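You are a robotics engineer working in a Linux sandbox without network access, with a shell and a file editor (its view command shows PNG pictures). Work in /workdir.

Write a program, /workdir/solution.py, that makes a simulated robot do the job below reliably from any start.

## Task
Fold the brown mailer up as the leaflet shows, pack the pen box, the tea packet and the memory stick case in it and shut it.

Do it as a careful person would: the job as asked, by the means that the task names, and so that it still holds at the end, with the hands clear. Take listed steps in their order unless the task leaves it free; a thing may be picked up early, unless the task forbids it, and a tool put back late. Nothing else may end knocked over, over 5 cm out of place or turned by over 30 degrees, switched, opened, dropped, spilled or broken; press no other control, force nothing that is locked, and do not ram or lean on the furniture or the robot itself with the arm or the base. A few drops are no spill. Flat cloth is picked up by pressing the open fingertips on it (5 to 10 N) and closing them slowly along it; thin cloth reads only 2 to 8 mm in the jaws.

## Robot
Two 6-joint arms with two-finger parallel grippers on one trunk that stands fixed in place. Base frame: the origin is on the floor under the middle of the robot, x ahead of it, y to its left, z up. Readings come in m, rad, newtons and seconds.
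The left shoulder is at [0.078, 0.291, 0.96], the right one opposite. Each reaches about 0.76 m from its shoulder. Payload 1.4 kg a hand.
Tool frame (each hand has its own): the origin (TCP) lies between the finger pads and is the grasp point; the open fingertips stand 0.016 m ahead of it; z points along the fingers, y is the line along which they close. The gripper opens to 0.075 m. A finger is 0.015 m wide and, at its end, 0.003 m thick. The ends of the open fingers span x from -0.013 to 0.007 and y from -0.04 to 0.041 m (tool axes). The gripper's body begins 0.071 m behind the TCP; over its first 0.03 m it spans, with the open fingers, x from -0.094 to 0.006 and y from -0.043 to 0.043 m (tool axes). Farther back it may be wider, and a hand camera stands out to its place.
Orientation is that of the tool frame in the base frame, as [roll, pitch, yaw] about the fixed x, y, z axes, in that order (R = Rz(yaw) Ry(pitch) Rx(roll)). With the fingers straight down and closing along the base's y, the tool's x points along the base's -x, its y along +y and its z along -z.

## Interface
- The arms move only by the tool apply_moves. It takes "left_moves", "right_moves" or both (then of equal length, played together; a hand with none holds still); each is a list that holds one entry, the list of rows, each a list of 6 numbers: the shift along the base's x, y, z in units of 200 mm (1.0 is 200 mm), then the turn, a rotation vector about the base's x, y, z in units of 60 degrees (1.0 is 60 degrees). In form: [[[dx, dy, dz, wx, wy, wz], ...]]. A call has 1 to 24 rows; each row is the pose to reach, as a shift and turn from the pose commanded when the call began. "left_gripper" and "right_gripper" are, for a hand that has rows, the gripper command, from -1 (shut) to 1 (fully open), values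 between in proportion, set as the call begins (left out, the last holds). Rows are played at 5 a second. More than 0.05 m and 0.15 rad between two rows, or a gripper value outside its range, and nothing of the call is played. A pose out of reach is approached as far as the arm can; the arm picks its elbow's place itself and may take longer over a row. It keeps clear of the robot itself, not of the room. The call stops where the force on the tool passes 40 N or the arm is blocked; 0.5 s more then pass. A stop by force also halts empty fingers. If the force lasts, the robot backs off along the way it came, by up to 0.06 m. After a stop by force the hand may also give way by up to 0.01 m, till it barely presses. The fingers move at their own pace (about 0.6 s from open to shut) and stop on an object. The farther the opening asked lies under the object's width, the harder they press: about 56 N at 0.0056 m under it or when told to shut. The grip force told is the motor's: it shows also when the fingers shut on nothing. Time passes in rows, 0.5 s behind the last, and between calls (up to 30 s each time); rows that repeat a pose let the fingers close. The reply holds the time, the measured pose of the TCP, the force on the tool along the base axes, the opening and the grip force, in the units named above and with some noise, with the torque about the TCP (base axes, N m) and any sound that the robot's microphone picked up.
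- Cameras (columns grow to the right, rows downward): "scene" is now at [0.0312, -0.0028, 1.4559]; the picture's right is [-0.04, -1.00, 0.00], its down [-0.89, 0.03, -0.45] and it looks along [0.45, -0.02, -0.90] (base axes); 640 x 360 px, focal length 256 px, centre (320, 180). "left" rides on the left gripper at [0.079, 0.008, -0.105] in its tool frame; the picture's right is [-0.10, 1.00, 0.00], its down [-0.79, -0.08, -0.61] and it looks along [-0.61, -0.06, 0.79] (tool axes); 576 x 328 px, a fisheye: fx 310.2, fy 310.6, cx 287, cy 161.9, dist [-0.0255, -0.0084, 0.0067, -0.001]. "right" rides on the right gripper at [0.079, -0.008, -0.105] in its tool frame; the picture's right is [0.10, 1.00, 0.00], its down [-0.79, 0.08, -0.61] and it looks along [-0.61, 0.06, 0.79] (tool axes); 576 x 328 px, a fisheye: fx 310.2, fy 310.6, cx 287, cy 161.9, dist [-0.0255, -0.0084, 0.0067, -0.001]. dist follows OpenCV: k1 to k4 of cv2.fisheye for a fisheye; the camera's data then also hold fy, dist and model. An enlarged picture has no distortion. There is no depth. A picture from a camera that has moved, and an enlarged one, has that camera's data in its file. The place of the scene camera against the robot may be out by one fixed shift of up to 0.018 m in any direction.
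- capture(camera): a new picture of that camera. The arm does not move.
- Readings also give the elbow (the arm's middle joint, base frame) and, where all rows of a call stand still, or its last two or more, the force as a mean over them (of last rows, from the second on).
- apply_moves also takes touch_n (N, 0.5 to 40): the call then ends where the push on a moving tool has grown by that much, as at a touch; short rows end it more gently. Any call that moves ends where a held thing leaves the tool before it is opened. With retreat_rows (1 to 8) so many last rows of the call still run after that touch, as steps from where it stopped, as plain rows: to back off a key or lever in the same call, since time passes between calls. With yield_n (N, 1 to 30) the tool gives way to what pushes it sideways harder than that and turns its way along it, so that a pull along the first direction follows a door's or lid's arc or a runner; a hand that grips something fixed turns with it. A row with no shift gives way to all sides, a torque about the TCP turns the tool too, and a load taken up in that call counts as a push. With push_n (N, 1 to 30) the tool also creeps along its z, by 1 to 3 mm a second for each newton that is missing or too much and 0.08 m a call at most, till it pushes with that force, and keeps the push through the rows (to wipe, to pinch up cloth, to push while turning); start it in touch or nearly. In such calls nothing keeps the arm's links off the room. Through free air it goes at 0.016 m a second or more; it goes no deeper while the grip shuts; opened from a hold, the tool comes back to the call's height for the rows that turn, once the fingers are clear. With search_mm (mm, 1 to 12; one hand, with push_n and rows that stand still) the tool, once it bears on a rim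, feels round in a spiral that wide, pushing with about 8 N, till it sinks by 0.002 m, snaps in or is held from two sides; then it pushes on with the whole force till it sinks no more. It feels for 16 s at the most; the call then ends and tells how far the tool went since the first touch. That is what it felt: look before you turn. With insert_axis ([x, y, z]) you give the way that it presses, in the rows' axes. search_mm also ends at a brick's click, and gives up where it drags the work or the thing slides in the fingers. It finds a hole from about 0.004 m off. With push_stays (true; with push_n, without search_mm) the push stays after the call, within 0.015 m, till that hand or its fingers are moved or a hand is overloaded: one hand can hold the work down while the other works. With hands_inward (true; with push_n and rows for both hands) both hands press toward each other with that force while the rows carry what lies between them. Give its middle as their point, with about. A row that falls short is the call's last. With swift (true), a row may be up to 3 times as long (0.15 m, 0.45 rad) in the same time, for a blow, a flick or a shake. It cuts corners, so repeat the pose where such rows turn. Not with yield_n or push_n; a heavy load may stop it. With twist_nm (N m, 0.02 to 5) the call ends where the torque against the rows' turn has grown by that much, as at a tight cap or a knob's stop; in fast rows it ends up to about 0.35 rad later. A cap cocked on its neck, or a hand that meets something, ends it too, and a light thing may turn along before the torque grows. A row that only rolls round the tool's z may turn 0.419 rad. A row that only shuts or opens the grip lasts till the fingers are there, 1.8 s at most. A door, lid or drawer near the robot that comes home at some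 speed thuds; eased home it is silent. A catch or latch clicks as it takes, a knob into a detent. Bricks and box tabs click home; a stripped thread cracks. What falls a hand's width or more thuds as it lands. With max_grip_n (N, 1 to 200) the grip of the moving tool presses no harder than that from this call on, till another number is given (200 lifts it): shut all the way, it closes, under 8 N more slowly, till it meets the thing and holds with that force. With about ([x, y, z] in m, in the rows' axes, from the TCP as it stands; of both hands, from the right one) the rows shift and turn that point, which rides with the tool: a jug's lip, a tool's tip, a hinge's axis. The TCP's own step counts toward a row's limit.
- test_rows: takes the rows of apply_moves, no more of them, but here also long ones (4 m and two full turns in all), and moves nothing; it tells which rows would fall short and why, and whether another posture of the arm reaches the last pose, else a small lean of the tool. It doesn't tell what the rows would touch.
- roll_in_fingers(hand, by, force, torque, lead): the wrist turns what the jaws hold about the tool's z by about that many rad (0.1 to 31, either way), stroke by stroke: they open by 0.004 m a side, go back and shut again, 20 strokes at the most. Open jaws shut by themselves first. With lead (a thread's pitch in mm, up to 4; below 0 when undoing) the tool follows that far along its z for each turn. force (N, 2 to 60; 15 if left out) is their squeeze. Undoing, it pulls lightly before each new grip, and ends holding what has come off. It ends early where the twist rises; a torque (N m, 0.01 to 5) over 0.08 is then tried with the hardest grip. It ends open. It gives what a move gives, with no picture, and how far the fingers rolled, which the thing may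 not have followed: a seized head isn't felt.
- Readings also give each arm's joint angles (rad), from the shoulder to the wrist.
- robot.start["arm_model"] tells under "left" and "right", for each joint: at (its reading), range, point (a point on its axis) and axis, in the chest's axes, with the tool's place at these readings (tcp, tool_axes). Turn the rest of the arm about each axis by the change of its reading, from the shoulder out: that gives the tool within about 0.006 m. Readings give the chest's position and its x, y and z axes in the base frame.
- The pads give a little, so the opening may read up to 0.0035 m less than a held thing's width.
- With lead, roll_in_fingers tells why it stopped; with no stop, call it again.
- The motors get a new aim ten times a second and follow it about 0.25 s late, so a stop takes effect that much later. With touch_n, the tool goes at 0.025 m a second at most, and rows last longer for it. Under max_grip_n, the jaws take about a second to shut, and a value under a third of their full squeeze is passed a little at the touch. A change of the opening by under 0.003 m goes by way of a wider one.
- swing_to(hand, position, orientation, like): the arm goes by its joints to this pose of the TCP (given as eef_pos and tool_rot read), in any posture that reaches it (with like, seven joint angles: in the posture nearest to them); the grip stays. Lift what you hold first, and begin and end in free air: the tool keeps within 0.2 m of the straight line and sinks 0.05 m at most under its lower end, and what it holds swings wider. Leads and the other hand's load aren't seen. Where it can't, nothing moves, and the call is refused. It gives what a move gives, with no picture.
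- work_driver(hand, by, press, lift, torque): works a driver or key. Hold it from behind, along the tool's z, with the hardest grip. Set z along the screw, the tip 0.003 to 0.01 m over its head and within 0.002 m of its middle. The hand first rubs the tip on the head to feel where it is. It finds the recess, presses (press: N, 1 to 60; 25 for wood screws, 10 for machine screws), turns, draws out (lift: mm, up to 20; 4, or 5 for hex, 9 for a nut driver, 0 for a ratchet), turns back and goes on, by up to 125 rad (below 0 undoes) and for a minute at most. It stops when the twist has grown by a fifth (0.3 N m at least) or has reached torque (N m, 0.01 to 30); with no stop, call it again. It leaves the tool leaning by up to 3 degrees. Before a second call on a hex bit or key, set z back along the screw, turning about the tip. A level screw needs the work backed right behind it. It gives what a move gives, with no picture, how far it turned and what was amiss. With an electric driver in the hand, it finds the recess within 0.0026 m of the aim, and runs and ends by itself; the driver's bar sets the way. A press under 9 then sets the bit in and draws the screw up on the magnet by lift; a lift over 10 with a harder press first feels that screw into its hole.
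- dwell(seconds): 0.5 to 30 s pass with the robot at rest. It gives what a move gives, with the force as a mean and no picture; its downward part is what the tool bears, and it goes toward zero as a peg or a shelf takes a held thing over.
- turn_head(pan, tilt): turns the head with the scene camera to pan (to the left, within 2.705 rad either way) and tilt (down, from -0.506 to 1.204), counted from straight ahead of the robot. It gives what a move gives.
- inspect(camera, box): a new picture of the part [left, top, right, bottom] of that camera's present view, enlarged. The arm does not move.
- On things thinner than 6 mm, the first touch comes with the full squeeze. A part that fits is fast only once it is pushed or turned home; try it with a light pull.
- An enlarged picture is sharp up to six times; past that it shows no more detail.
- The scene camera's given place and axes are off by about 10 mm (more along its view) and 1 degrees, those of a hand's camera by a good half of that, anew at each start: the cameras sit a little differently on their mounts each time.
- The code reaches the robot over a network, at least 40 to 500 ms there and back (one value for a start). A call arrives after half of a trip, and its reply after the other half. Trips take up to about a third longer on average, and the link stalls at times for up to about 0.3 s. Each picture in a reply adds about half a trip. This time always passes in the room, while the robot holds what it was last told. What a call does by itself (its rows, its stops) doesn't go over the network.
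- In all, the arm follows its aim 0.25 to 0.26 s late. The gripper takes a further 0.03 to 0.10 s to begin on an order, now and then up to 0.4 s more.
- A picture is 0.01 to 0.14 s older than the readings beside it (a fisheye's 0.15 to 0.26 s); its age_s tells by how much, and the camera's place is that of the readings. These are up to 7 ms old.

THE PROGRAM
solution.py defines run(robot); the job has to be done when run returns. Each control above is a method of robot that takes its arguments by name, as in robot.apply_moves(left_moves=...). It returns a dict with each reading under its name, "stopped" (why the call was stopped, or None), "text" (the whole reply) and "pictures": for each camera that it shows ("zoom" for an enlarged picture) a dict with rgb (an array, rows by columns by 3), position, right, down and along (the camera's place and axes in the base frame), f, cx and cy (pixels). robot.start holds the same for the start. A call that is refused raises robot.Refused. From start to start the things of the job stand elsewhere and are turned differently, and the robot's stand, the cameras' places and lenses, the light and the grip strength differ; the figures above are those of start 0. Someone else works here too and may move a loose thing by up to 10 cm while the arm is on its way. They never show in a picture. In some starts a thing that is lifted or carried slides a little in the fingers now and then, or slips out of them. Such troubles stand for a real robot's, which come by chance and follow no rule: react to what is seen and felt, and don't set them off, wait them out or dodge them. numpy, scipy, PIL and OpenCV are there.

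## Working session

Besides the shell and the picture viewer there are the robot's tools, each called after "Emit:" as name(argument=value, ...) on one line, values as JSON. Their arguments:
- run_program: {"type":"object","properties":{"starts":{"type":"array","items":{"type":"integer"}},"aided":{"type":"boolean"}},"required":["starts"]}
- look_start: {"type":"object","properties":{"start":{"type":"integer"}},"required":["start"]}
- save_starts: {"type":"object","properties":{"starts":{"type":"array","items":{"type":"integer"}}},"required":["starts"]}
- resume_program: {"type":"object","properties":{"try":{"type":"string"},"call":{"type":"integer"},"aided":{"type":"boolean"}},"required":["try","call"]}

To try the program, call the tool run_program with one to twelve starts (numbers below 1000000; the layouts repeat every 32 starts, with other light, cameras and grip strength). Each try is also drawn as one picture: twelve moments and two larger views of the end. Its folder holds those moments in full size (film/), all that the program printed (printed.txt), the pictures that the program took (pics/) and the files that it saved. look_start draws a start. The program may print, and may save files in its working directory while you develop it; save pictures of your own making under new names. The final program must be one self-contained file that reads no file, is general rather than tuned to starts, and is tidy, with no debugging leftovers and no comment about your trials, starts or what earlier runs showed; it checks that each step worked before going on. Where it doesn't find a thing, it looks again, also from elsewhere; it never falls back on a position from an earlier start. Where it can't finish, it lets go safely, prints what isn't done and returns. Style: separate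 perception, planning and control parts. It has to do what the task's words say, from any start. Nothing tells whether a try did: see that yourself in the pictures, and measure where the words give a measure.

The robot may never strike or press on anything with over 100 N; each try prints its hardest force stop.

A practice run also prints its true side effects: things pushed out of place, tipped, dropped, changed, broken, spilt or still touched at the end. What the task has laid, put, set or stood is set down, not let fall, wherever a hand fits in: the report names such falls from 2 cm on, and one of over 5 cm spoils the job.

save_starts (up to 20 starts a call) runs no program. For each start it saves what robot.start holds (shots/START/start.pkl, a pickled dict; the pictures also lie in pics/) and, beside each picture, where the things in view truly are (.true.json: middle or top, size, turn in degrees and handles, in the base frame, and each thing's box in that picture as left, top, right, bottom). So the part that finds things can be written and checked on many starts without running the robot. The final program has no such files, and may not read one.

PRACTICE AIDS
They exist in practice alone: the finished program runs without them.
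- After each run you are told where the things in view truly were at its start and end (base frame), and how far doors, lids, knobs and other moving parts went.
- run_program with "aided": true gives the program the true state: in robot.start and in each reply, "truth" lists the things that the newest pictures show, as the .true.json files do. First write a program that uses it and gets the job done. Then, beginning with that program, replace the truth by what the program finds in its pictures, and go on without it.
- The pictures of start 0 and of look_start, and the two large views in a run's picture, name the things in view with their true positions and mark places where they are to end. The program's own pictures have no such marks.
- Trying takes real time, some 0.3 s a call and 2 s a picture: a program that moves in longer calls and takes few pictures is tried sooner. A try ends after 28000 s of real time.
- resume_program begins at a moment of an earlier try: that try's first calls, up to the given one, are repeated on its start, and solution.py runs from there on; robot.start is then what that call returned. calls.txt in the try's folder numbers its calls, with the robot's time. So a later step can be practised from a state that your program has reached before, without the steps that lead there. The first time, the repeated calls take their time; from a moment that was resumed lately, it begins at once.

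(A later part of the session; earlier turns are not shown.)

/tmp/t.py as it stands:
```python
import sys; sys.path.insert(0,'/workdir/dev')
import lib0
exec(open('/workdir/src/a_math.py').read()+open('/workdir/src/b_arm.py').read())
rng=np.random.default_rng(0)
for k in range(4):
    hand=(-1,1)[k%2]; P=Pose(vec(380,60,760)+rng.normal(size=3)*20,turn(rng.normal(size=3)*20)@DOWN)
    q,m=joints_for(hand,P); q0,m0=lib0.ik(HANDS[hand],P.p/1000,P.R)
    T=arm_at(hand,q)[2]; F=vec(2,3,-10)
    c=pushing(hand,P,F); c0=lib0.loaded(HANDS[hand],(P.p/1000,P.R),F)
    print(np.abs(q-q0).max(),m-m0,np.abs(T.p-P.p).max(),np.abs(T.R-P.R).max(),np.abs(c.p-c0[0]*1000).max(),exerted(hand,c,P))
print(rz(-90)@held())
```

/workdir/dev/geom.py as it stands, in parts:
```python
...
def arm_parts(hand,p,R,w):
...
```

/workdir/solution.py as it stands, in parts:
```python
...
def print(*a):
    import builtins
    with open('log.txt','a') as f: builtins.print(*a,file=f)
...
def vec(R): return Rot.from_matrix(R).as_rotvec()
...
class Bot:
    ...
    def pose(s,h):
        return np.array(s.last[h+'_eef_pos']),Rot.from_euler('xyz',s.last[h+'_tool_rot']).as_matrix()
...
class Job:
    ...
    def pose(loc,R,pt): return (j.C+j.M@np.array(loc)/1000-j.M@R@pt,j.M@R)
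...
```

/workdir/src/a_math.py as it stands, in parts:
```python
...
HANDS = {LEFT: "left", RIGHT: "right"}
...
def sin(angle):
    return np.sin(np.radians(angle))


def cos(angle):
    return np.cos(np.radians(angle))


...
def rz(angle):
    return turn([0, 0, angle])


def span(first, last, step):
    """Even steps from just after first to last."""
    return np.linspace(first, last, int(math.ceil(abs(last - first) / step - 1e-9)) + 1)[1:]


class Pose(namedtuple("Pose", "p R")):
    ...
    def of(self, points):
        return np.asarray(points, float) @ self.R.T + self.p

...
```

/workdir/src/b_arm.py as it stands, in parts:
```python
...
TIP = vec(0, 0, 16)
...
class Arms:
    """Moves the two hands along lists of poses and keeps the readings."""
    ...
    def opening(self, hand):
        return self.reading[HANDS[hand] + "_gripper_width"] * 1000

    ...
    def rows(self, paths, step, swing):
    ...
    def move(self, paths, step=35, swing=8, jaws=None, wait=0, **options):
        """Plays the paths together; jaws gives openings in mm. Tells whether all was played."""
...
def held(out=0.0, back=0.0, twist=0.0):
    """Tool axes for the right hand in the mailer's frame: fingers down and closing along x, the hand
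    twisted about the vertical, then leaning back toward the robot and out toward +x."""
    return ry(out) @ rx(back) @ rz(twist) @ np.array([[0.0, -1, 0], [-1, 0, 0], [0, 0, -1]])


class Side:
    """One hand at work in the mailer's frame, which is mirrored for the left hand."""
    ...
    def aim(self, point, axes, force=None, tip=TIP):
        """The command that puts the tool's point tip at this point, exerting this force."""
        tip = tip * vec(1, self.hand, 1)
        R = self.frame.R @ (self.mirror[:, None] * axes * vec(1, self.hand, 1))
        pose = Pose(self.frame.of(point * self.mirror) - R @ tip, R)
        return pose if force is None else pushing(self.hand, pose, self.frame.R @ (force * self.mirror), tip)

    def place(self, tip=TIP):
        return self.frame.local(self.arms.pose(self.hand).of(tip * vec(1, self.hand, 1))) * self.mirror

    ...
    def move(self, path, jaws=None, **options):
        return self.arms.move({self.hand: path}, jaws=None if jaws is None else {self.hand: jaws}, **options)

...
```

```bash
cd /workdir && sed -i 's/vec(380,60,760)/vec(330,0,760)/' /tmp/t.py && python3 /tmp/t.py
cat > src/x_dev.py <<'EOF'

# ================================================================ development harness
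import pickle, base64, builtins, traceback, io
np.set_printoptions(precision=1, suppress=True, linewidth=170)
def log(*a):
    if OFFLINE: builtins.print(*a); return
    with open('log.txt','a') as f: builtins.print(*a,file=f)
class Spy:
    def __init__(s,robot,n):
        s.r=robot; s.n=n; s.start=robot.start; s.Refused=robot.Refused; s.truth={}; s.last=robot.start; s.rec=[]; s.note(robot.start)
    def note(s,r):
        for t in r.get('truth') or []: s.truth[t['name'].replace('brown mailer ','')]=t
        if 'left_eef_pos' in r: s.last=r
    def __getattr__(s,name):
        def call(**k):
            r=getattr(s.r,name)(**k); s.n+=1; s.note(r)
            s.rec.append((s.n,name,{a:b for a,b in r.items() if a not in ('text','pictures')}))
            extra=[l for l in r['text'].split('\n') if l and not l.startswith(('clock','left_','right_','chest','head','left joints','right joints','truth','[{','stops so far'))]
            if extra and name!='inspect': log('  !!',s.n,' | '.join(extra)[:230])
            return r
        return call
SHORT={'front wall':'FW','back wall':'BW','lid':'lid','tuck':'tuck'}
def short(k):
    k=k.replace('lid wing','wing').replace('lid tuck','tuck')
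    return SHORT.get(k) or (k[0].upper()+''.join(w[0] for w in k.split()[1:]) if k.split()[0] in('left','right') else k)
def truth(job,*cams,say=''):
    spy=job.arms.robot
    for c in cams or ('scene',): spy.capture(camera=c)
    m=spy.truth['brown mailer']
    log(f"{spy.n:4d} {say}",' '.join(f"{short(k)}={t['now']:.1f}" for k,t in spy.truth.items() if 'now' in t and abs(t['now'])>0.9),'@',[round(1000*v) for v in m['centre']],m['yaw'],m['tilt'] or '')
    return spy.truth
def true_frame(job):
    m=job.arms.robot.truth['brown mailer']
    return Pose(vec(m['centre'][0]*1000,m['centre'][1]*1000,740),rz(m['yaw']))
def show(side,say='',tip=TIP):
    log(f"{side.arms.robot.n:4d} {say} {HANDS[side.hand][0]}",side.place(tip),'F',side.force(tip),'w %.1f'%side.arms.opening(side.hand))
def run(robot):
    state=pickle.loads(base64.b64decode(STATE)) if STATE else None
    spy=Spy(robot,state['n'] if state else 0)
    job=Job(spy)
    if state:
        spy.truth={**state['truth'],**spy.truth}
        job.__dict__.update(eval(state['job'])); job.arms.command=eval(state['command']); job.arms.reading=state['reading']
    try:
        for name in TODO:
            log('==',name)
            eval(name,globals(),{'job':job})
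            if not OFFLINE:
                with np.printoptions(precision=12,threshold=100000):
                    st=dict(n=spy.n,truth=spy.truth,job=repr({k:v for k,v in job.__dict__.items() if k not in ('arms','eyes','robot')}),command=repr(job.arms.command),reading={k:v for k,v in job.arms.reading.items() if k not in('pictures','text','truth')})
                pickle.dump(st,open('state_%03d.pkl'%spy.n,'wb')); log('   state',spy.n)
    except Exception: log(traceback.format_exc()[-700:])
    if not OFFLINE: pickle.dump(spy.rec,open('rec.pkl','wb'))
array=np.array
EOF
cat > build.py <<'EOF'
"""build.py 'step1;step2' [run call] : dev build"""
import sys,glob,base64,os
def source(): return ''.join(open(f).read() for f in sorted(glob.glob('/workdir/src/[a-w]_*.py')))
def dev(todo,state=b'',offline=False):
    extra=''.join(open(f).read() for f in sorted(glob.glob('/workdir/src/[x-z]_*.py')))
    return source()+extra+f"\nTODO={todo!r}\nSTATE={base64.b64encode(state).decode()!r}\nOFFLINE={offline}\n"
if __name__=='__main__':
    todo=[t.strip() for t in sys.argv[1].split(';')]; state=b''
    if len(sys.argv)>2:
        d=glob.glob(f'/workdir/runs/{int(sys.argv[2]):03d}_*')[0]
        state=open(f'{d}/state_{int(sys.argv[3]):03d}.pkl','rb').read(); print('resume',os.path.basename(d),sys.argv[3])
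    s=dev(todo,state); compile(s,'solution.py','exec'); open('/workdir/solution.py','w').write(s)
EOF
cat > dry.py <<'EOF'
"""dry.py 'step;step' [x y yaw]: offline reach and clearance check"""
import sys; sys.path.insert(0,'/workdir/dev')
import numpy as np, build, geom
from scipy.spatial.transform import Rotation as Rot
def dry(todo,x=380,y=80,yaw=-90,verbose=False):
    G={}; exec(build.dev(todo,offline=True),G)
    Pose=G['Pose']; real=G['pushing']; extra={}
    G['pushing']=lambda hand,pose,force,tip=G['TIP']: pose
    class Fake:
        Refused=RuntimeError
        def __init__(s):
            s.pose={-1:Pose(np.array([250,400,950.]),G['DOWN']),1:Pose(np.array([250,-400,950.]),G['DOWN'])}; s.w={-1:75,1:75}; s.start=s.read(); s.rows=[]
        def read(s):
            r={'stopped':None,'text':'','truth':[{'name':'brown mailer','centre':[x/1000,y/1000,.741],'yaw':yaw,'tilt':0}],'pictures':{}}
            for h,n in G['HANDS'].items():
                r[n+'_eef_pos']=s.pose[h].p/1000; r[n+'_tool_rot']=Rot.from_matrix(s.pose[h].R).as_euler('xyz'); r[n+'_gripper_width']=max(s.w[h],0)/1000
            return r
        def capture(s,**k): return s.read()
        turn_head=dwell=inspect=capture
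        def apply_moves(s,**k):
            p0=dict(s.pose); N=max(len(k[n+'_moves'][0]) for n in ('left','right') if n+'_moves' in k)
            for h,n in G['HANDS'].items():
                if n+'_gripper' in k: s.w[h]=(k[n+'_gripper']+1)*37.5
            for i in range(N):
                for h,n in G['HANDS'].items():
                    if n+'_moves' in k:
                        r=np.array(k[n+'_moves'][0][i]); s.pose[h]=Pose(p0[h].p+r[:3]*200,G['turn'](r[3:]*60)@p0[h].R)
                s.rows.append((dict(s.pose),dict(s.w),sys._getframe(2).f_back.f_lineno,where()))
            return s.read()
    def where():
        f=sys._getframe(2); out=[]
        while f:
            if f.f_code.co_name not in('move','call','jaws','run','dry','<module>','apply_moves'): out.append(f'{f.f_code.co_name}:{f.f_lineno-f.f_code.co_firstlineno}')
            f=f.f_back
        return '<'.join(out[:3])
    fake=Fake(); G['log']=(print if verbose else lambda *a: print(*a) if 'Trace' in str(a) or 'Error' in str(a) else None); G['run'](fake)
    res={}
    for k,(P,w,ln,wh) in enumerate(fake.rows):
        e=res.setdefault(wh,dict(m=9,gap=999,ax=999,plate=999,table=999))
        for h in P:
            q,m=G['joints_for'](h,P[h])
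            if m<e['m']: e['m']=m; e['j']=G['HANDS'][h][0]+(str(1+int(np.argmin(np.minimum(q-G['JOINT_LOW'],G['JOINT_HIGH']-q)))) if abs(m-np.minimum(q-G['JOINT_LOW'],G['JOINT_HIGH']-q).min())<1e-9 else 'reach')
        if k%2: continue
        A={h:geom.arm_parts(G['HANDS'][h],P[h].p/1000,P[h].R,w[h]) for h in P}
        if np.linalg.norm(P[1].p-P[-1].p)<350:
            g=geom.gap({a:b[::3] for a,b in A[1].items()},{a:b[::3] for a,b in A[-1].items()})
            if g[0]*1000<e['gap']: e['gap']=g[0]*1000; e['parts']=g[1:]
        ax={h:P[h].of([[-44,0,-t] for t in np.linspace(114,204,5)]) for h in P}
        e['ax']=min(e['ax'],np.linalg.norm(ax[1][:,None]-ax[-1][None],axis=2).min())
        for h in P:
            for n,v in A[h].items():
                if n[0]!='f' or n=='fore': e['table']=min(e['table'],v[:,2].min()*1000-740)
                d=np.hypot(np.maximum(v[:,0]-.15,0),np.maximum(abs(v[:,2]-.88)-.02,0)).min()*1000
                if n not in('fore',): e['plate']=min(e['plate'],d)
    for wh,e in res.items():
        bad=e['m']<0.15 or e['gap']<20 or e['ax']<145 or e['plate']<30 or e['table']<15
        if bad or verbose: print(f"{'**' if bad else '  '}{wh:50s} margin {e['m']:.2f} {e['j']} gap {e['gap']:.0f} {e.get('parts','')} axes {e['ax']:.0f} plate {e['plate']:.0f} table {e['table']:.0f}")
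    return fake,G
if __name__=='__main__':
    todo=[t.strip() for t in sys.argv[1].split(';')]
    poses=[tuple(map(float,a.split(','))) for a in sys.argv[2:] if a!='-v'] or [(370,80,-90),(420,50,-90)]
    for p in poses: print('POSE',p); dry(todo,*p,verbose='-v' in sys.argv)
EOF
cat > src/m_steps.py <<'EOF'

# ---------------------------------------------------------------- the steps

CORNER = vec(6, 0, 16)
EAR_HINGE, EAR_LENGTH = 92.5, 49.5


class Job:
    def __init__(self, robot):
        self.arms = Arms(robot)
        self.frame = None

    def side(self, hand):
        return Side(self.arms, hand, self.frame)


def rest(job, hand):
    """Takes a hand up and out of the way."""
    side = job.side(hand)
    here, axes = side.place(), side.axes()
    side.move([side.aim(vec(here[0], here[1], max(here[2], 110)), axes), side.aim(vec(230, -40, 150), held(out=10))])


def pin(job, hand, x, y, axes, force=20):
    """Presses the blank on the table with shut fingers."""
    side = job.side(hand)
    side.move([side.aim(vec(x, y, 90), axes), side.aim(vec(x, y, 15), axes)], jaws=0)
    side.move(side.aim(vec(x, y, 4), axes, vec(0, 0, -force)), step=10)
    show(side, 'pin')


def unpin(job, hand):
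    side = job.side(hand)
    here, axes = side.place(), side.axes()
    side.move([side.aim(here + vec(0, 0, 5), axes), side.aim(here + vec(0, 0, 40), axes)], step=12)


def pry(side, edge, y, length, push, angle):
    """Lifts a flap by friction on its cut edge, far enough to stay off the table."""
    axes = held(out=6, back=12, twist=-15)
    side.move([side.aim(vec(edge + 12, y, 80), axes, tip=CORNER), side.aim(vec(edge + 12, y, 10), axes, tip=CORNER)], jaws=0)
    side.move(side.aim(vec(edge + 12, y, 0), axes, vec(0, 0, -3), CORNER), step=8)
    table = side.place(CORNER)[2]
    show(side, 'table', CORNER)
    side.move(side.aim(vec(edge, y, table), axes, vec(-push, 0, -1), CORNER), step=5)
    touch = side.place(CORNER)
    show(side, 'edge', CORNER)
    path = []
    for a in np.linspace(0, angle, 7):
        along, across = vec(cos(a), 0, sin(a)), vec(-sin(a), 0, cos(a))
        force = -push * along + np.interp(a, [0, 12], [0.3, 0.3 * push]) * across
        path.append(side.aim(touch + length * (along - vec(1, 0, 0)), axes, force, CORNER))
    side.move(path, step=5)
    top = side.place(CORNER)
    show(side, 'lifted', CORNER)
    truth(side.job, HANDS[side.hand])
    side.move([side.aim(top + vec(8, 0, -2), axes, tip=CORNER), side.aim(vec(edge + 25, y, top[2]), axes, tip=CORNER)], step=10)
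    return touch


def sweep(hinge, length, angle, lean, depth):
    """Where the fingertip must be to hold a flap at this angle from below, in the plane (out, up)."""
    flank = 100 - lean
    along, across = vec(cos(angle), 0, sin(angle)), vec(-sin(angle), 0, cos(angle))
    down_flank = vec(cos(max(flank, angle)), 0, sin(max(flank, angle)))
    return hinge + length * along - 3.0 * across - depth * down_flank, across


def fold_back_ear(job, hand):
    side = job.side(hand)
    side.job = job
    pin(job, -hand, 10, 15, held(out=25))
    touch = pry(side, EAR_HINGE + EAR_LENGTH, 85, EAR_LENGTH, 5, 45)
    truth(job, HANDS[hand], say='pried')
    hinge = vec(touch[0] - EAR_LENGTH - 1, 85, touch[2] + 1.5)
    axes = held(out=35)
    side.move([side.aim(hinge + vec(70, 0, 20), axes), side.aim(hinge + vec(60, 0, 5), axes)], step=15)
    path = []
    for a in span(10, 160, 10):
        point, across = sweep(hinge, EAR_LENGTH, a, 35, 11)
        path.append(side.aim(point, axes, np.interp(a, [20, 60], [0.5, 2.5]) * across + vec(-np.interp(a, [20, 70], [1.5, 0]), 0, 0)))
    for part in (path[:5], path[5:10], path[10:]):
        side.move(part, step=8)
        show(side, 'sweep')
        truth(job, HANDS[hand])
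    side.move(path[-2:5:-1] + [side.aim(hinge + vec(25, 0, 70), axes)], step=12)
    truth(job, HANDS[hand], say='folded')
    unpin(job, -hand)
EOF
cat > src/y_try.py <<'EOF'
def setup(job):
    job.frame=true_frame(job)
    job.arms.robot.turn_head(pan=0.2,tilt=1.15)
def upd(job,*c):
    truth(job,*c); job.frame=true_frame(job)
EOF
cat > lg.sh <<'EOF'
R=$(ls -d /workdir/runs/* | tail -1); [ -n "$1" ] && R=$(ls -d /workdir/runs/$1_*); cat $R/log.txt; tail -5 $R/printed.txt
EOF
python3 dry.py 'setup(job);fold_back_ear(job,RIGHT);fold_back_ear(job,LEFT)' 370,80,-90 420,50,-90 386,118,-95
```

```text
8.881784197001252e-16 -7.771561172376096e-16 3.410605131648481e-13 1.6653345369377348e-16 7.958078640513122e-13 [  2.   3. -10.]
2.7755575615628914e-15 -1.1934897514720433e-15 2.2737367544323206e-13 4.0939474033052647e-16 6.821210263296962e-13 [  2.   3. -10.]
8.881784197001252e-16 8.881784197001252e-16 3.561595462997502e-13 4.440892098500626e-16 4.547473508864641e-13 [  2.   3. -10.]
4.440892098500626e-16 0.0 2.2737367544323206e-13 5.551115123125783e-16 5.542233338928781e-13 [  2.   3. -10.]
[[-1. -0.  0.]
 [-0.  1.  0.]
 [ 0.  0. -1.]]
POSE (370.0, 80.0, -90.0)
**pin:3<fold_back_ear:3                              margin 0.34 r4 gap 21 ('f+', 'f-') axes 132 plate 100 table 81
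**pin:4<fold_back_ear:3                              margin 0.34 r4 gap 25 ('f+', 'f-') axes 136 plate 100 table 70
POSE (420.0, 50.0, -90.0)
**pin:3<fold_back_ear:3                              margin 0.34 r4 gap 21 ('f+', 'f-') axes 132 plate 100 table 81
**pin:4<fold_back_ear:3                              margin 0.34 r4 gap 25 ('f+', 'f-') axes 136 plate 100 table 70
POSE (386.0, 118.0, -95.0)
**pin:3<fold_back_ear:3                              margin 0.34 r4 gap 17 ('f+', 'f-') axes 130 plate 100 table 81
**pin:4<fold_back_ear:3                              margin 0.34 r4 gap 25 ('f+', 'f-') axes 134 plate 100 table 70
```

```bash
cd /workdir && python3 - <<'EOF'
s=open('src/m_steps.py').read()
s=s.replace("""    truth(job, HANDS[hand], say='folded')
    unpin(job, -hand)
""","""    truth(job, HANDS[hand], say='folded')
    rest(job, hand)
    unpin(job, -hand)
    rest(job, -hand)
""")
s=s.replace("vec(230, -40, 150)","vec(200, -20, 140)")
open('src/m_steps.py','w').write(s)
EOF
T='setup(job);rest(job,RIGHT);fold_back_ear(job,RIGHT);upd(job);fold_back_ear(job,LEFT);upd(job)'
python3 dry.py "$T" 370,80,-90 420,50,-90 386,118,-95; python3 build.py "$T"
```

```text
POSE (370.0, 80.0, -90.0)
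POSE (420.0, 50.0, -90.0)
POSE (386.0, 118.0, -95.0)
```

Emit:
run_program(starts=[9], aided=true)

```text
start 9: the program ran to its end; ended at 74 s after 46 calls; force stops 0; side effects: none; picture: runs/028_start9/film.png
truly, at the start (base frame, m): brown mailer middle [0.386, 0.118, 0.741], turned -95.0 degrees; pen box middle [0.492, -0.293, 0.748], turned -81.0 degrees; brown mailer inside top [0.39, 0.118, 0.743], turned -95.0 degrees; tea packet middle [0.329, -0.28, 0.748], turned 95.0 degrees; memory stick case middle [0.601, -0.323, 0.748], turned 50.0 degrees; brown mailer right front ear middle [0.288, 0.01, 0.741], turned to -0.0 degrees (shut 90.0, open 0.0); brown mailer front wall middle [0.297, 0.126, 0.741], turned to 0.0 degrees (shut 90.0, open 0.0); brown mailer right inner wall middle [0.368, -0.089, 0.741], turned to 0.0 degrees (shut 90.0, open 0.0); brown mailer right outer wall middle [0.375, -0.013, 0.741], turned to -0.0 degrees (shut 90.0, open 0.0); brown mailer right wall top middle [0.372, -0.051, 0.741], turned to 0.0 degrees (shut 90.0, open 0.0); brown mailer right back ear middle [0.464, -0.005, 0.741], turned to 0.0 degrees (shut 90.0, open 0.0); brown mailer left front ear middle [0.308, 0.242, 0.741], turned to -0.0 degrees (shut 90.0, open 0.0); brown mailer back wall middle [0.475, 0.111, 0.741], turned to -0.0 degrees (shut 90.0, open 0.0); brown mailer left outer wall middle [0.397, 0.249, 0.741], turned to -0.0 degrees (shut 90.0, open 0.0); brown mailer left wall top middle [0.4, 0.288, 0.741], turned to 0.0 degrees (shut 90.0, open 0.0); brown mailer left back ear middle [0.483, 0.227, 0.741], turned to 0.0 degrees (shut 90.0, open 0.0)
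truly, at the end (base frame, m): brown mailer middle [0.386, 0.118, 0.741], turned -95.0 degrees; pen box middle [0.492, -0.293, 0.748], turned -81.0 degrees; brown mailer inside top [0.39, 0.118, 0.743], turned -95.0 degrees; tea packet middle [0.329, -0.28, 0.748], turned 95.0 degrees; memory stick case middle [0.601, -0.323, 0.748], turned 50.0 degrees; brown mailer left inner wall middle [0.403, 0.326, 0.742], turned to -0.0 degrees (shut 90.0, open 0.0); brown mailer right inner wall middle [0.368, -0.09, 0.742], turned to -0.0 degrees (shut 90.0, open 0.0); brown mailer left wall top middle [0.4, 0.288, 0.742], turned to -0.0 degrees (shut 90.0, open 0.0); brown mailer right wall top middle [0.371, -0.052, 0.742], turned to -0.0 degrees (shut 90.0, open 0.0); brown mailer left outer wall middle [0.397, 0.249, 0.742], turned to 0.0 degrees (shut 90.0, open 0.0); brown mailer right outer wall middle [0.375, -0.013, 0.742], turned to 0.0 degrees (shut 90.0, open 0.0); brown mailer right front ear middle [0.288, 0.009, 0.742], turned to 0.0 degrees (shut 90.0, open 0.0); brown mailer left front ear middle [0.307, 0.241, 0.742], turned to 0.0 degrees (shut 90.0, open 0.0); brown mailer left back ear middle [0.483, 0.227, 0.742], turned to 0.0 degrees (shut 90.0, open 0.0); brown mailer right back ear middle [0.464, -0.005, 0.742], turned to 0.2 degrees (shut 90.0, open 0.0); brown mailer front wall middle [0.297, 0.126, 0.742], turned to 0.0 degrees (shut 90.0, open 0.0)
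truly, parts that move: brown mailer right front ear turns from 90 (shut) to 0 (open) degrees: -0 at the start, -0 to -0 on the way, 0 at the end; brown mailer front wall turns from 90 (shut) to 0 (open) degrees: 0 at the start, 0 to 0 on the way, 0 at the end; brown mailer right inner wall turns from 90 (shut) to 0 (open) degrees: 0 at the start, 0 to 0 on the way, -0 at the end; brown mailer right outer wall turns from 90 (shut) to 0 (open) degrees: -0 at the start, -0 to -0 on the way, 0 at the end; brown mailer right wall top turns from 90 (shut) to 0 (open) degrees: 0 at the start, 0 to 0 on the way, -0 at the end; brown mailer right back ear turns from 90 (shut) to 0 (open) degrees: 0 at the start, 0 to 0.2 on the way, 0.2 at the end; brown mailer left front ear turns from 90 (shut) to 0 (open) degrees: -0 at the start, -0 to -0 on the way, 0 at the end; brown mailer back wall turns from 90 (shut) to 0 (open) degrees: -0 at the start, -0 to -0 on the way, -0 at the end
```

```bash
sh /workdir/lg.sh
```

```text
== setup(job)
   state 1
== rest(job,RIGHT)
   state 2
== fold_back_ear(job,RIGHT)
   4 pin l [15.9 11.8  2.4] F [ -1.2   0.2 -20.4] w 0.0
   6 table r [158.1  80.4  -1.1] F [-0.6  0.5 -3.5] w 0.0
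   7 edge r [138.4  81.6   0.5] F [-4.5  0.5 -1.5] w 0.0
   8 lifted r [101.  82.  38.] F [-0.4 -0.3 -0.5] w 0.0
  !! 9 taken
   9   @ [386, 118, 741] -95.0 
  !! 11 taken
  11 pried  @ [386, 118, 741] -95.0 
  13 sweep r [99.2 85.2 40.8] F [ 0.2 -0.1  1.1] w 0.0
  !! 14 taken
  14   @ [386, 118, 741] -95.0 
  15 sweep r [70.4 82.7 43.2] F [-0.6  0.2 -0.8] w 0.0
  !! 16 taken
  16   @ [386, 118, 741] -95.0 
  17 sweep r [57.  80.   8.9] F [-0.6  0.1 -0.8] w 0.0
  !! 18 taken
  18   @ [386, 118, 741] -95.0 
  !! 20 taken
  20 folded  @ [386, 118, 741] -95.0 
   state 23
== upd(job)
  !! 24 taken
  24   @ [386, 118, 741] -95.0 
   state 24
== fold_back_ear(job,LEFT)
  26 pin r [20.9  8.5 -0.5] F [ -1.5   0.2 -20.8] w 0.0
  28 table l [154.9  81.8   0.9] F [-0.3  0.6 -3.9] w 0.0
  29 edge l [140.1  82.2   1.6] F [-4.7  0.6 -1.7] w 0.0
  30 lifted l [104.2  72.7  28.5] F [-0.2  0.   1. ] w 0.0
  !! 31 taken
  31   @ [386, 118, 741] -95.0 
  !! 33 taken
  33 pried  @ [386, 118, 741] -95.0 
  35 sweep l [101.4  83.9  38.7] F [-0.2 -0.   0.9] w 0.0
  !! 36 taken
  36   @ [386, 118, 741] -95.0 
  37 sweep l [70.7 81.6 37.6] F [0.1 0.1 0.5] w 0.0
  !! 38 taken
  38   @ [386, 118, 741] -95.0 
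  39 sweep l [56.6 84.2 14. ] F [-0.9  0.1 -1.2] w 0.0
  !! 40 taken
  40   @ [386, 118, 741] -95.0 
  !! 42 taken
  42 folded  @ [386, 118, 741] -95.0 
   state 45
== upd(job)
  !! 46 taken
  46   @ [386, 118, 741] -95.0 
   state 46
```

```bash
cd /workdir; for r in 016 017 021 022 023; do echo == $r; sed -n '/^def run/,$p' runs/${r}_*/solution.py | grep -v "^ *b.go(left\|^def\|RL=\|b=Bot" | cut -c1-190 | head -12; grep -v "^ *[0-9.]* [lr] p\|!!" runs/${r}_*/log.txt | cut -c1-150 | head -17; done
```

```text
== 016
    tests=[('flat-15',frame([0.27,0,-1],x=[0,-1,0]),0,0),('flat0 turn',frame([0,0,-1],x=[0,-1,0]),1,0),('slope',frame([-0.3,0,-1],x=[1,0,0]),0,7)]
    for name,R0,k,dx in tests:
        print('TEST',name,ik('right',*tip([150,-80,0],R0))[1])
        x=149+dx
        b.go(right=tip([x,-85,50],R0),quiet=True)
        b.go(right=tip([x,-85,5],R0),quiet=True)
        b.go(right=loaded('right',tip([x,-85,0],R0),[0,0,-4])); z0=j.at()[2]; print(j.at())
        b.go(right=loaded('right',tip([x-8,-85,z0],R0),M@[-5,0,-1]),step=0.003); x0=j.at()[0]; print(j.at())
        L=x0-92.5
        def P(a,ft=1.0):
            c,s=np.cos(rad(a)),np.sin(rad(a))
            return loaded('right',tip([92.5+L*c,-85,z0+L*s],rotv([0,-rad(min(a,25))*k,0])@R0),M@(-5*np.array([c,0,s])+ft*np.array([-s,0,c])))
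TEST flat-15 0.5541256078865708
[146.9 -82.5   3.4]
[141.6 -83.6   4.4]
[141.6 -83.2   6.7]
   ANG 5 2.0
[141.1 -83.3   9.5]
   ANG 10 5.4
[140.3 -83.3  15.7]
   ANG 20 12.4
[136.9 -83.5  24.7]
   ANG 30 23.8
[133.6 -83.4  31.3]
   ANG 40 32.1
[126.  -83.4  41.3]
   ANG 55 47.1
[120.3 -83.5  46.2]
   ANG 70 56.0
== 017
    R0=frame([-0.7,0,-1],x=[0,-1,0])
    b.go(right=tip([165,-90,50],R0),quiet=True)
    b.go(right=tip([150,-90,6],R0),quiet=True)
    def P(a,r=36):
        c,s=np.cos(rad(a)),np.sin(rad(a))
        return tip([92.5+r*c+4*s,-90,max(4,2+r*s-4*c)],R0)
    lo=10
    for top in (45,60,75,90,110,130,150,170,185,185):
        b.go(right=[P(a) for a in np.linspace(lo,top,8)],step=0.012); print(j.at())
        b.cap('right'); a1=b.truth['right front ear']['now']
        lo=max(10,top-85)
        b.go(right=[P(a) for a in np.linspace(top,lo,6)],quiet=True)
[125.9 -89.6  22.1]
   ANG 45 39.9 27.4
[121.6 -90.5  26.2]
   ANG 60 46.6 27.3
[113.3 -90.8  32.1]
   ANG 75 58.7 29.4
[104.3 -91.7  35.8]
   ANG 90 71.0 34.2
[ 92.4 -91.2  36.7]
   ANG 110 88.4 43.8
[ 79.1 -90.   32.8]
   ANG 130 110.2 55.5
[ 65.7 -89.3  27. ]
   ANG 150 132.7 68.0
[ 58.4 -90.6  19.1]
   ANG 170 150.0 79.9
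[ 54.9 -88.2  11.9]
== 021
    E=[25,-124.6,0];u=[0,-1,0]
    for lean in (-8,2,12):
        for tilt,yaw in ((0,0),(12,15),(-12,-15),(-25,-15),(-12,-35)):
            R=rotv([-rad(lean),0,0])@rotv([0,rad(tilt),0])@rotz(rad(yaw))@frame([0,0,-1],x=[1,0,0])
            try: trial(b,j,f'closed lean{lean} t{tilt} y{yaw}','front wall',E,u,R,(6*np.sign(yaw),0,16),-1,push=6,h=18)
            except TypeError: print('no ik')
closed lean-8 t0 y0          table   9.0  5.2  push  -3.5  5.1  lift  -4.4 11.3  angle [(0.7, 0.1), (6.0, 4.3), (6.2, 4.4)]
closed lean-8 t12 y15        table  -4.1  6.6  push -35.4 14.8  lift -76.7 36.4  angle [(21.6, 0.0)]
closed lean-8 t-12 y-15 no ik -0.24596085307767024
closed lean-8 t-25 y-15 no ik -0.7598209606556261
closed lean-8 t-12 y-35 no ik -0.2302687376017709
no ik
closed lean2 t12 y15         table   2.2  2.5  push  -3.4  2.6  lift  -4.6  9.6  angle [(1.1, -0.0), (1.4, 0.1), (7.0, 4.5)]
closed lean2 t-12 y-15 no ik -0.38221878729607583
closed lean2 t-25 y-15 no ik -0.8685399127132887
closed lean2 t-12 y-35 no ik -0.37580552914929455
closed lean12 t0 y0 no ik -0.11069405775812502
closed lean12 t12 y15        table   9.8  3.6  push  -2.7  4.2  lift  -5.2 18.9  angle [(2.6, 2.8), (9.0, 8.1), (14.7, 12.5)]
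closed lean12 t-12 y-15 no ik -0.5424468332961352
closed lean12 t-25 y-15 no ik -0.999567784376727
closed lean12 t-12 y-35 no ik -0.5437207918498277
== 022
    def rows(h,poses):
        p0,R0=b.cmd[h]; return [[list((p-p0)/0.2)+list(vec(R@R0.T)/rad(60)) for p,R in poses]]
    def rndR(h,lean=0.7):
        return rotv([*rng.uniform(-lean,lean,2),0])@rotz(SIDE[h]*-0.7+rng.uniform(-1.8,1.8))@DOWN
    for k in range(6):
        while True:
            L=(np.array([0.40,0.08,0.80]),rndR('left',0.5))
            if ik('left',*L)[1]>0.2 and (L[1][1,2]<0): break
        n=0
        while n<22:
            R=rndR('right'); a=rng.uniform(-1.0,1.0); d=np.array([np.sin(a),-np.cos(a),0])
            B=L[0]+rng.uniform(-0.04,0.04,3); A=B+d*0.28
every row is in reach
right hand would fall short: row 2 (row 2: the arm would meet the other arm; short by 0.098 m and 0.0 rad; another posture of the arm reaches the last
every row is in reach
right hand would fall short: row 2 (row 2: the arm would meet the robot's body; short by 0.116 m and 0.0 rad; no clear posture reaches the last pose f
right hand would fall short: row 2 (row 2: the arm would meet the robot's body; short by 0.139 m and 0.0 rad; no clear posture reaches the last pose f
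right hand would fall short: row 2 (row 2: the arm would meet the robot's body; short by 0.067 m and 0.0 rad; no clear posture reaches the last pose f
== 023
    R0=rotv([-rad(5),0,0])@rotv([0,rad(20),0])@rotz(rad(15))@frame([0,0,-1],x=[1,0,0]); R1=frame([-0.4,0.4,-1],x=[1,-0.5,0])
    X=35; pt=np.array([0.006,0,0.016])
    def pose(loc,R): return (j.C+M@np.array(loc)/1000-M@R@pt,M@R)
    def at():
        p,Rr=b.pose('right'); return np.round(M.T@(p+Rr@pt-j.C)*1000,1)
    b.go(right=pose([X,-134,60],R0),quiet=True)
    b.go(right=pose([X,-134,6],R0),quiet=True)
    b.go(right=loaded('right',pose([X,-134,0],R0),[0,0,-3],pt)); z0=at()[2]; print(at())
    b.go(right=loaded('right',pose([X,-124,z0],R0),M@[0,6,-1],pt),step=0.003); y0=at()[1]; print(at())
    L=-54-y0
    def P(a):
        c,s=np.cos(rad(a)),np.sin(rad(a))
[  35.9 -133.7    2.1]
[  38.  -121.3    2.2]
[  39.3 -118.9    8.8]
   ANG {'front wall': 4.5} [0.449, 0.111, 0.741] -99.0 0
[ 37.3 -76.8  34.5]
   ANG {} [0.45, 0.109, 0.741] -98.0 0
   ANG {} [0.45, 0.109, 0.741] -98.0 0
```

```bash
cd /workdir && sed -i "s/'truth','\[{','stops so far'/'truth','[{','stops so far','taken'/" src/x_dev.py && cat >> src/y_try.py <<'EOF'
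def trial(job,hand,edge,y,axes,tip,push,part,h=11):
    side=job.side(hand); spy=job.arms.robot
    side.move([side.aim(vec(edge+12,y,25),axes,tip=tip),side.aim(vec(edge+12,y,10),axes,tip=tip)],jaws=0)
    side.move(side.aim(vec(edge+12,y,0),axes,vec(0,0,-3),tip),step=8)
    t=side.place(tip)
    side.move(side.aim(vec(edge,y,t[2]),axes,vec(-push,0,-1),tip),step=5)
    e=side.place(tip); f=side.force(tip)
    side.move(side.aim(e+vec(-1,0,h),axes,vec(-push,0,1.2),tip),step=5)
    l=side.place(tip); spy.capture(camera=HANDS[hand])
    a=spy.truth.get(HANDS[hand]+' '+part,{}).get('now')
    side.move([side.aim(l+vec(6,0,0),axes,tip=tip),side.aim(vec(edge+12,y,25),axes,tip=tip)],step=12)
    return f"z {t[2]:4.1f} edge {e[0]-edge:4.1f} {e[2]-t[2]:4.1f} F {f[0]:4.1f} lift {l[0]-e[0]:5.1f} {l[2]-e[2]:4.1f} -> {a}"
def grid(job,hand):
    pin(job,-hand,25,15,held(out=30))
    side=job.side(hand); side.move(side.aim(vec(154,85,80),held()))
    for out in (-8,-15,-22):
        for back,twist in ((0,0),(10,-15),(20,-25)):
            log(hand,out,back,twist,trial(job,hand,142,85,held(out,back,twist),CORNER if back else TIP,5,'back ear'))
    rest(job,hand); unpin(job,-hand); rest(job,-hand)
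EOF
T='setup(job);rest(job,RIGHT);grid(job,RIGHT);upd(job);grid(job,LEFT);upd(job)'
python3 dry.py "$T" 386,118,-95; python3 build.py "$T"
```

```text
POSE (386.0, 118.0, -95.0)
**grid:2                                             margin 0.14 rreach gap 135 ('base', 'rail') axes 270 plate 142 table 64
**trial:2<grid:5                                     margin -0.35 rreach gap 101 ('rail', 'rail') axes 199 plate 142 table 64
**trial:3<grid:5                                     margin -0.34 rreach gap 101 ('rail', 'rail') axes 196 plate 142 table 55
**trial:5<grid:5                                     margin -0.42 rreach gap 89 ('rail', 'rail') axes 185 plate 142 table 55
**trial:7<grid:5                                     margin -0.43 rreach gap 88 ('rail', 'rail') axes 186 plate 142 table 58
**trial:10<grid:5                                    margin -0.39 rreach gap 94 ('rail', 'rail') axes 194 plate 142 table 64
```

Emit:
run_program(starts=[9], aided=true)

```text
start 9: the program ran to its end; ended at 175 s after 124 calls; force stops 0; side effects: none; picture: runs/029_start9/film.png
truly, at the start (base frame, m): brown mailer middle [0.386, 0.118, 0.741], turned -95.0 degrees; pen box middle [0.492, -0.293, 0.748], turned -81.0 degrees; brown mailer inside top [0.39, 0.118, 0.743], turned -95.0 degrees; tea packet middle [0.329, -0.28, 0.748], turned 95.0 degrees; memory stick case middle [0.601, -0.323, 0.748], turned 50.0 degrees; brown mailer right front ear middle [0.288, 0.01, 0.741], turned to -0.0 degrees (shut 90.0, open 0.0); brown mailer front wall middle [0.297, 0.126, 0.741], turned to 0.0 degrees (shut 90.0, open 0.0); brown mailer right inner wall middle [0.368, -0.089, 0.741], turned to 0.0 degrees (shut 90.0, open 0.0); brown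 mailer right outer wall middle [0.375, -0.013, 0.741], turned to -0.0 degrees (shut 90.0, open 0.0); brown mailer right wall top middle [0.372, -0.051, 0.741], turned to 0.0 degrees (shut 90.0, open 0.0); brown mailer right back ear middle [0.464, -0.005, 0.741], turned to 0.0 degrees (shut 90.0, open 0.0); brown mailer left front ear middle [0.308, 0.242, 0.741], turned to -0.0 degrees (shut 90.0, open 0.0); brown mailer back wall middle [0.475, 0.111, 0.741], turned to -0.0 degrees (shut 90.0, open 0.0); brown mailer left outer wall middle [0.397, 0.249, 0.741], turned to -0.0 degrees (shut 90.0, open 0.0); brown mailer left wall top middle [0.4, 0.288, 0.741], turned to 0.0 degrees (shut 90.0, open 0.0); brown mailer left back ear middle [0.483, 0.227, 0.741], turned to 0.0 degrees (shut 90.0, open 0.0)
truly, at the end (base frame, m): brown mailer middle [0.386, 0.119, 0.742], turned -95.0 degrees; pen box middle [0.492, -0.293, 0.748], turned -81.0 degrees; brown mailer inside top [0.39, 0.118, 0.743], turned -95.0 degrees; tea packet middle [0.329, -0.28, 0.748], turned 95.0 degrees; memory stick case middle [0.601, -0.323, 0.748], turned 50.0 degrees; brown mailer right inner wall middle [0.368, -0.089, 0.742], turned to -0.0 degrees (shut 90.0, open 0.0); brown mailer left inner wall middle [0.404, 0.326, 0.742], turned to -0.0 degrees (shut 90.0, open 0.0); brown mailer right wall top middle [0.372, -0.051, 0.742], turned to -0.0 degrees (shut 90.0, open 0.0); brown mailer left wall top middle [0.4, 0.288, 0.742], turned to -0.0 degrees (shut 90.0, open 0.0); brown mailer right outer wall middle [0.375, -0.012, 0.742], turned to 0.0 degrees (shut 90.0, open 0.0); brown mailer left outer wall middle [0.397, 0.25, 0.742], turned to 0.0 degrees (shut 90.0, open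 0.0); brown mailer right front ear middle [0.288, 0.01, 0.742], turned to 0.0 degrees (shut 90.0, open 0.0); brown mailer left front ear middle [0.308, 0.242, 0.742], turned to 0.0 degrees (shut 90.0, open 0.0); brown mailer left back ear middle [0.484, 0.226, 0.75], turned to 20.9 degrees (shut 90.0, open 0.0); brown mailer right back ear middle [0.464, -0.005, 0.743], turned to 2.7 degrees (shut 90.0, open 0.0); brown mailer front wall middle [0.297, 0.126, 0.742], turned to 0.0 degrees (shut 90.0, open 0.0)
truly, parts that move: brown mailer right front ear turns from 90 (shut) to 0 (open) degrees: -0 at the start, -0 to -0 on the way, 0 at the end; brown mailer front wall turns from 90 (shut) to 0 (open) degrees: 0 at the start, 0 to 0 on the way, 0 at the end; brown mailer right inner wall turns from 90 (shut) to 0 (open) degrees: 0 at the start, 0 to 0 on the way, -0 at the end; brown mailer right outer wall turns from 90 (shut) to 0 (open) degrees: -0 at the start, -0 to -0 on the way, 0 at the end; brown mailer right wall top turns from 90 (shut) to 0 (open) degrees: 0 at the start, 0 to 0 on the way, -0 at the end; brown mailer right back ear turns from 90 (shut) to 0 (open) degrees: 0 at the start, -0.1 to 18.2 on the way, 2.7 at the end; brown mailer left front ear turns from 90 (shut) to 0 (open) degrees: -0 at the start, -0 to -0 on the way, 0 at the end; brown mailer back wall turns from 90 (shut) to 0 (open) degrees: -0 at the start, -0 to -0 on the way, -0 at the end
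```

```bash
sh /workdir/lg.sh
```

```text
== setup(job)
   state 1
== rest(job,RIGHT)
   state 2
== grid(job,RIGHT)
   4 pin l [30.6 12.2  2.4] F [ -1.4   0.3 -20.5] w 0.0
  !! 9 right hand out of reach, approached as far as the arm can: row 2 (row 2: the arm can't take that pose from this posture; short by 0.006 m and 0.0 rad)
1 -8 0 0 z  1.6 edge -2.4  3.9 F -4.5 lift   1.1  7.9 -> 13.3
  !! 15 right hand out of reach, approached as far as the arm can: row 13 (row 13: the arm can't take that pose from this posture; short by 0.004 m and 0.0 rad)
  !! 17 right hand out of reach, approached as far as the arm can: row 1 (row 1: the arm can't take that pose from this posture; short by 0.001 m and 0.122 rad)
1 -8 10 -15 z  2.6 edge -57.7  1.6 F  4.3 lift -59.5 18.3 -> 0.0
1 -8 20 -25 z  0.0 edge -3.8  1.3 F -4.6 lift  -1.1  9.5 -> 9.9
  !! 24 right hand out of reach, approached as far as the arm can: row 5 (row 5: joint 4 at its end (1 is at the shoulder); short by 0.002 m and 0.087 rad)
  !! 25 right hand out of reach, approached as far as the arm can: row 2 (row 2: joint 4 at its end (1 is at the shoulder); short by 0.007 m and 0.017 rad)
  !! 26 right hand out of reach, approached as far as the arm can: row 2 (row 2: joint 4 at its end (1 is at the shoulder); short by 0.006 m and 0.0 rad)
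  !! 27 right hand out of reach, approached as far as the arm can: row 3 (row 3: joint 4 at its end (1 is at the shoulder); short by 0.007 m and 0.017 rad)
  !! 29 right hand out of reach, approached as far as the arm can: row 1 (row 1: joint 4 at its end (1 is at the shoulder); short by 0.004 m and 0.07 rad)
1 -15 0 0 z 15.4 edge 11.1 -0.3 F  0.0 lift  -6.4  2.5 -> 0.0
1 -15 10 -15 z  2.4 edge -2.5  1.3 F -4.7 lift  -2.4 14.0 -> 16.3
1 -15 20 -25 z  1.5 edge -2.8  1.3 F -4.6 lift  -2.9 14.8 -> 18.2
  !! 42 right hand out of reach, approached as far as the arm can: row 4 (row 4: joint 4 at its end (1 is at the shoulder); short by 0.001 m and 0.087 rad)
  !! 43 right hand out of reach, approached as far as the arm can: row 1 (row 1: joint 4 at its end (1 is at the shoulder); short by 0.004 m and 0.017 rad)
  !! 44 right hand out of reach, approached as far as the arm can: row 1 (row 1: joint 4 at its end (1 is at the shoulder); short by 0.004 m and 0.017 rad)
  !! 45 right hand out of reach, approached as far as the arm can: row 1 (row 1: joint 4 at its end (1 is at the shoulder); short by 0.004 m and 0.017 rad)
  !! 47 right hand out of reach, approached as far as the arm can: row 1 (row 1: joint 4 at its end (1 is at the shoulder); short by 0.002 m and 0.087 rad)
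1 -22 0 0 z 25.5 edge  9.6 -0.3 F  0.0 lift   1.1 -2.0 -> 3.5
  !! 50 right hand out of reach, approached as far as the arm can: row 7 (row 7: joint 4 at its end (1 is at the shoulder); short by 0.007 m and 0.017 rad)
  !! 51 right hand out of reach, approached as far as the arm can: row 4 (row 4: the arm can't take that pose from this posture; short by 0.006 m and 0.017 rad)
1 -22 10 -15 z  3.2 edge  0.9  0.8 F  0.0 lift  -0.6  2.0 -> 7.1
  !! 57 right hand out of reach, approached as far as the arm can: row 11 (row 11: the arm can't take that pose from this posture; short by 0.006 m and 0.0 rad)
  !! 59 right hand out of reach, approached as far as the arm can: row 1 (row 1: the arm can't take that pose from this posture; short by 0.001 m and 0.105 rad)
1 -22 20 -25 z  5.0 edge -58.8  2.8 F  3.2 lift -48.7 20.3 -> 2.6
  !! 60 right hand out of reach, approached as far as the arm can: row 1 (row 1: the arm can't take that pose from this posture; short by 0.009 m and 0.0 rad)
  !! 62 left hand out of reach, approached as far as the arm can: row 2 (row 2: the arm would meet the other arm; short by 0.011 m and 0.0 rad)
   state 62
== upd(job)
  63  Rbe=2.6 @ [386, 118, 741] -95.0 
   state 63
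== grid(job,LEFT)
  65 pin r [37.3  4.1 -1.4] F [ -2.    0.6 -21.3] w 0.0
-1 -8 0 0 z -1.2 edge -1.3  1.5 F -4.7 lift  -2.5 14.7 -> 18.0
-1 -8 10 -15 z -0.4 edge -1.5  2.5 F -4.6 lift  -3.8 15.8 -> 23.7
-1 -8 20 -25 z  0.8 edge -0.9  2.1 F -4.8 lift  -3.9 15.5 -> 25.9
-1 -15 0 0 z -1.3 edge  1.5  3.8 F -5.0 lift  -6.4 16.7 -> 33.2
-1 -15 10 -15 z -0.8 edge  0.5  3.9 F -4.8 lift  -7.4 16.4 -> 37.7
-1 -15 20 -25 z  0.3 edge  1.5  1.6 F -5.0 lift  -7.2 16.2 -> 36.8
-1 -22 0 0 z -1.3 edge  4.2  6.5 F -5.3 lift  -8.4 13.7 -> 44.2
-1 -22 10 -15 z -1.9 edge  3.3  6.0 F -5.1 lift  -9.6 15.0 -> 45.6
-1 -22 20 -25 z -0.4 edge  4.0  4.0 F -5.2 lift -10.0 15.8 -> 46.8
   state 123
== upd(job)
 124  Rbe=2.7 Lbe=20.9 @ [386, 119, 742] -95.0 
   state 124
```

```bash
cd /workdir && sed -i 's/held(out=6, back=12, twist=-15)/held(out=-12, back=18, twist=-22)/; s/pin(job, -hand, 10, 15, held(out=25))/pin(job, -hand, 25, 15, held(out=28))/' src/m_steps.py
T='setup(job);rest(job,RIGHT);fold_back_ear(job,RIGHT);upd(job);fold_back_ear(job,LEFT);upd(job)'
python3 dry.py "$T" 370,80,-90 400,50,-90 386,118,-95; python3 build.py "$T"
```

```text
POSE (370.0, 80.0, -90.0)
POSE (400.0, 50.0, -90.0)
POSE (386.0, 118.0, -95.0)
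```

Emit:
run_program(starts=[9], aided=true)

```text
start 9: the program ran to its end; ended at 75 s after 46 calls; force stops 0; side effects: none; picture: runs/030_start9/film.png
truly, at the start (base frame, m): brown mailer middle [0.386, 0.118, 0.741], turned -95.0 degrees; pen box middle [0.492, -0.293, 0.748], turned -81.0 degrees; brown mailer inside top [0.39, 0.118, 0.743], turned -95.0 degrees; tea packet middle [0.329, -0.28, 0.748], turned 95.0 degrees; memory stick case middle [0.601, -0.323, 0.748], turned 50.0 degrees; brown mailer right front ear middle [0.288, 0.01, 0.741], turned to -0.0 degrees (shut 90.0, open 0.0); brown mailer front wall middle [0.297, 0.126, 0.741], turned to 0.0 degrees (shut 90.0, open 0.0); brown mailer right inner wall middle [0.368, -0.089, 0.741], turned to 0.0 degrees (shut 90.0, open 0.0); brown mailer right outer wall middle [0.375, -0.013, 0.741], turned to -0.0 degrees (shut 90.0, open 0.0); brown mailer right wall top middle [0.372, -0.051, 0.741], turned to 0.0 degrees (shut 90.0, open 0.0); brown mailer right back ear middle [0.464, -0.005, 0.741], turned to 0.0 degrees (shut 90.0, open 0.0); brown mailer left front ear middle [0.308, 0.242, 0.741], turned to -0.0 degrees (shut 90.0, open 0.0); brown mailer back wall middle [0.475, 0.111, 0.741], turned to -0.0 degrees (shut 90.0, open 0.0); brown mailer left outer wall middle [0.397, 0.249, 0.741], turned to -0.0 degrees (shut 90.0, open 0.0); brown mailer left wall top middle [0.4, 0.288, 0.741], turned to 0.0 degrees (shut 90.0, open 0.0); brown mailer left back ear middle [0.483, 0.227, 0.741], turned to 0.0 degrees (shut 90.0, open 0.0)
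truly, at the end (base frame, m): brown mailer middle [0.386, 0.118, 0.741], turned -95.0 degrees; pen box middle [0.492, -0.293, 0.748], turned -81.0 degrees; brown mailer inside top [0.39, 0.118, 0.743], turned -95.0 degrees; tea packet middle [0.329, -0.28, 0.748], turned 95.0 degrees; memory stick case middle [0.601, -0.323, 0.748], turned 50.0 degrees; brown mailer left inner wall middle [0.403, 0.326, 0.742], turned to -0.0 degrees (shut 90.0, open 0.0); brown mailer right inner wall middle [0.368, -0.09, 0.742], turned to -0.0 degrees (shut 90.0, open 0.0); brown mailer left wall top middle [0.4, 0.288, 0.742], turned to -0.0 degrees (shut 90.0, open 0.0); brown mailer right wall top middle [0.372, -0.051, 0.742], turned to -0.0 degrees (shut 90.0, open 0.0); brown mailer left outer wall middle [0.397, 0.249, 0.742], turned to 0.0 degrees (shut 90.0, open 0.0); brown mailer right outer wall middle [0.375, -0.013, 0.742], turned to 0.0 degrees (shut 90.0, open 0.0); brown mailer left front ear middle [0.308, 0.242, 0.742], turned to 0.0 degrees (shut 90.0, open 0.0); brown mailer right front ear middle [0.288, 0.01, 0.742], turned to 0.0 degrees (shut 90.0, open 0.0); brown mailer left back ear middle [0.481, 0.205, 0.765], turned to 86.1 degrees (shut 90.0, open 0.0); brown mailer right back ear middle [0.464, -0.004, 0.748], turned to 14.8 degrees (shut 90.0, open 0.0); brown mailer front wall middle [0.297, 0.126, 0.742], turned to 0.0 degrees (shut 90.0, open 0.0)
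truly, parts that move: brown mailer right front ear turns from 90 (shut) to 0 (open) degrees: -0 at the start, -0 to -0 on the way, 0 at the end; brown mailer front wall turns from 90 (shut) to 0 (open) degrees: 0 at the start, 0 to 0 on the way, 0 at the end; brown mailer right inner wall turns from 90 (shut) to 0 (open) degrees: 0 at the start, 0 to 0 on the way, -0 at the end; brown mailer right outer wall turns from 90 (shut) to 0 (open) degrees: -0 at the start, -0 to -0 on the way, 0 at the end; brown mailer right wall top turns from 90 (shut) to 0 (open) degrees: 0 at the start, 0 to 0 on the way, -0 at the end; brown mailer right back ear turns from 90 (shut) to 0 (open) degrees: 0 at the start, 0 to 41.2 on the way, 14.8 at the end; brown mailer left front ear turns from 90 (shut) to 0 (open) degrees: -0 at the start, -0 to -0 on the way, 0 at the end; brown mailer back wall turns from 90 (shut) to 0 (open) degrees: -0 at the start, -0 to -0 on the way, 0 at the end
```

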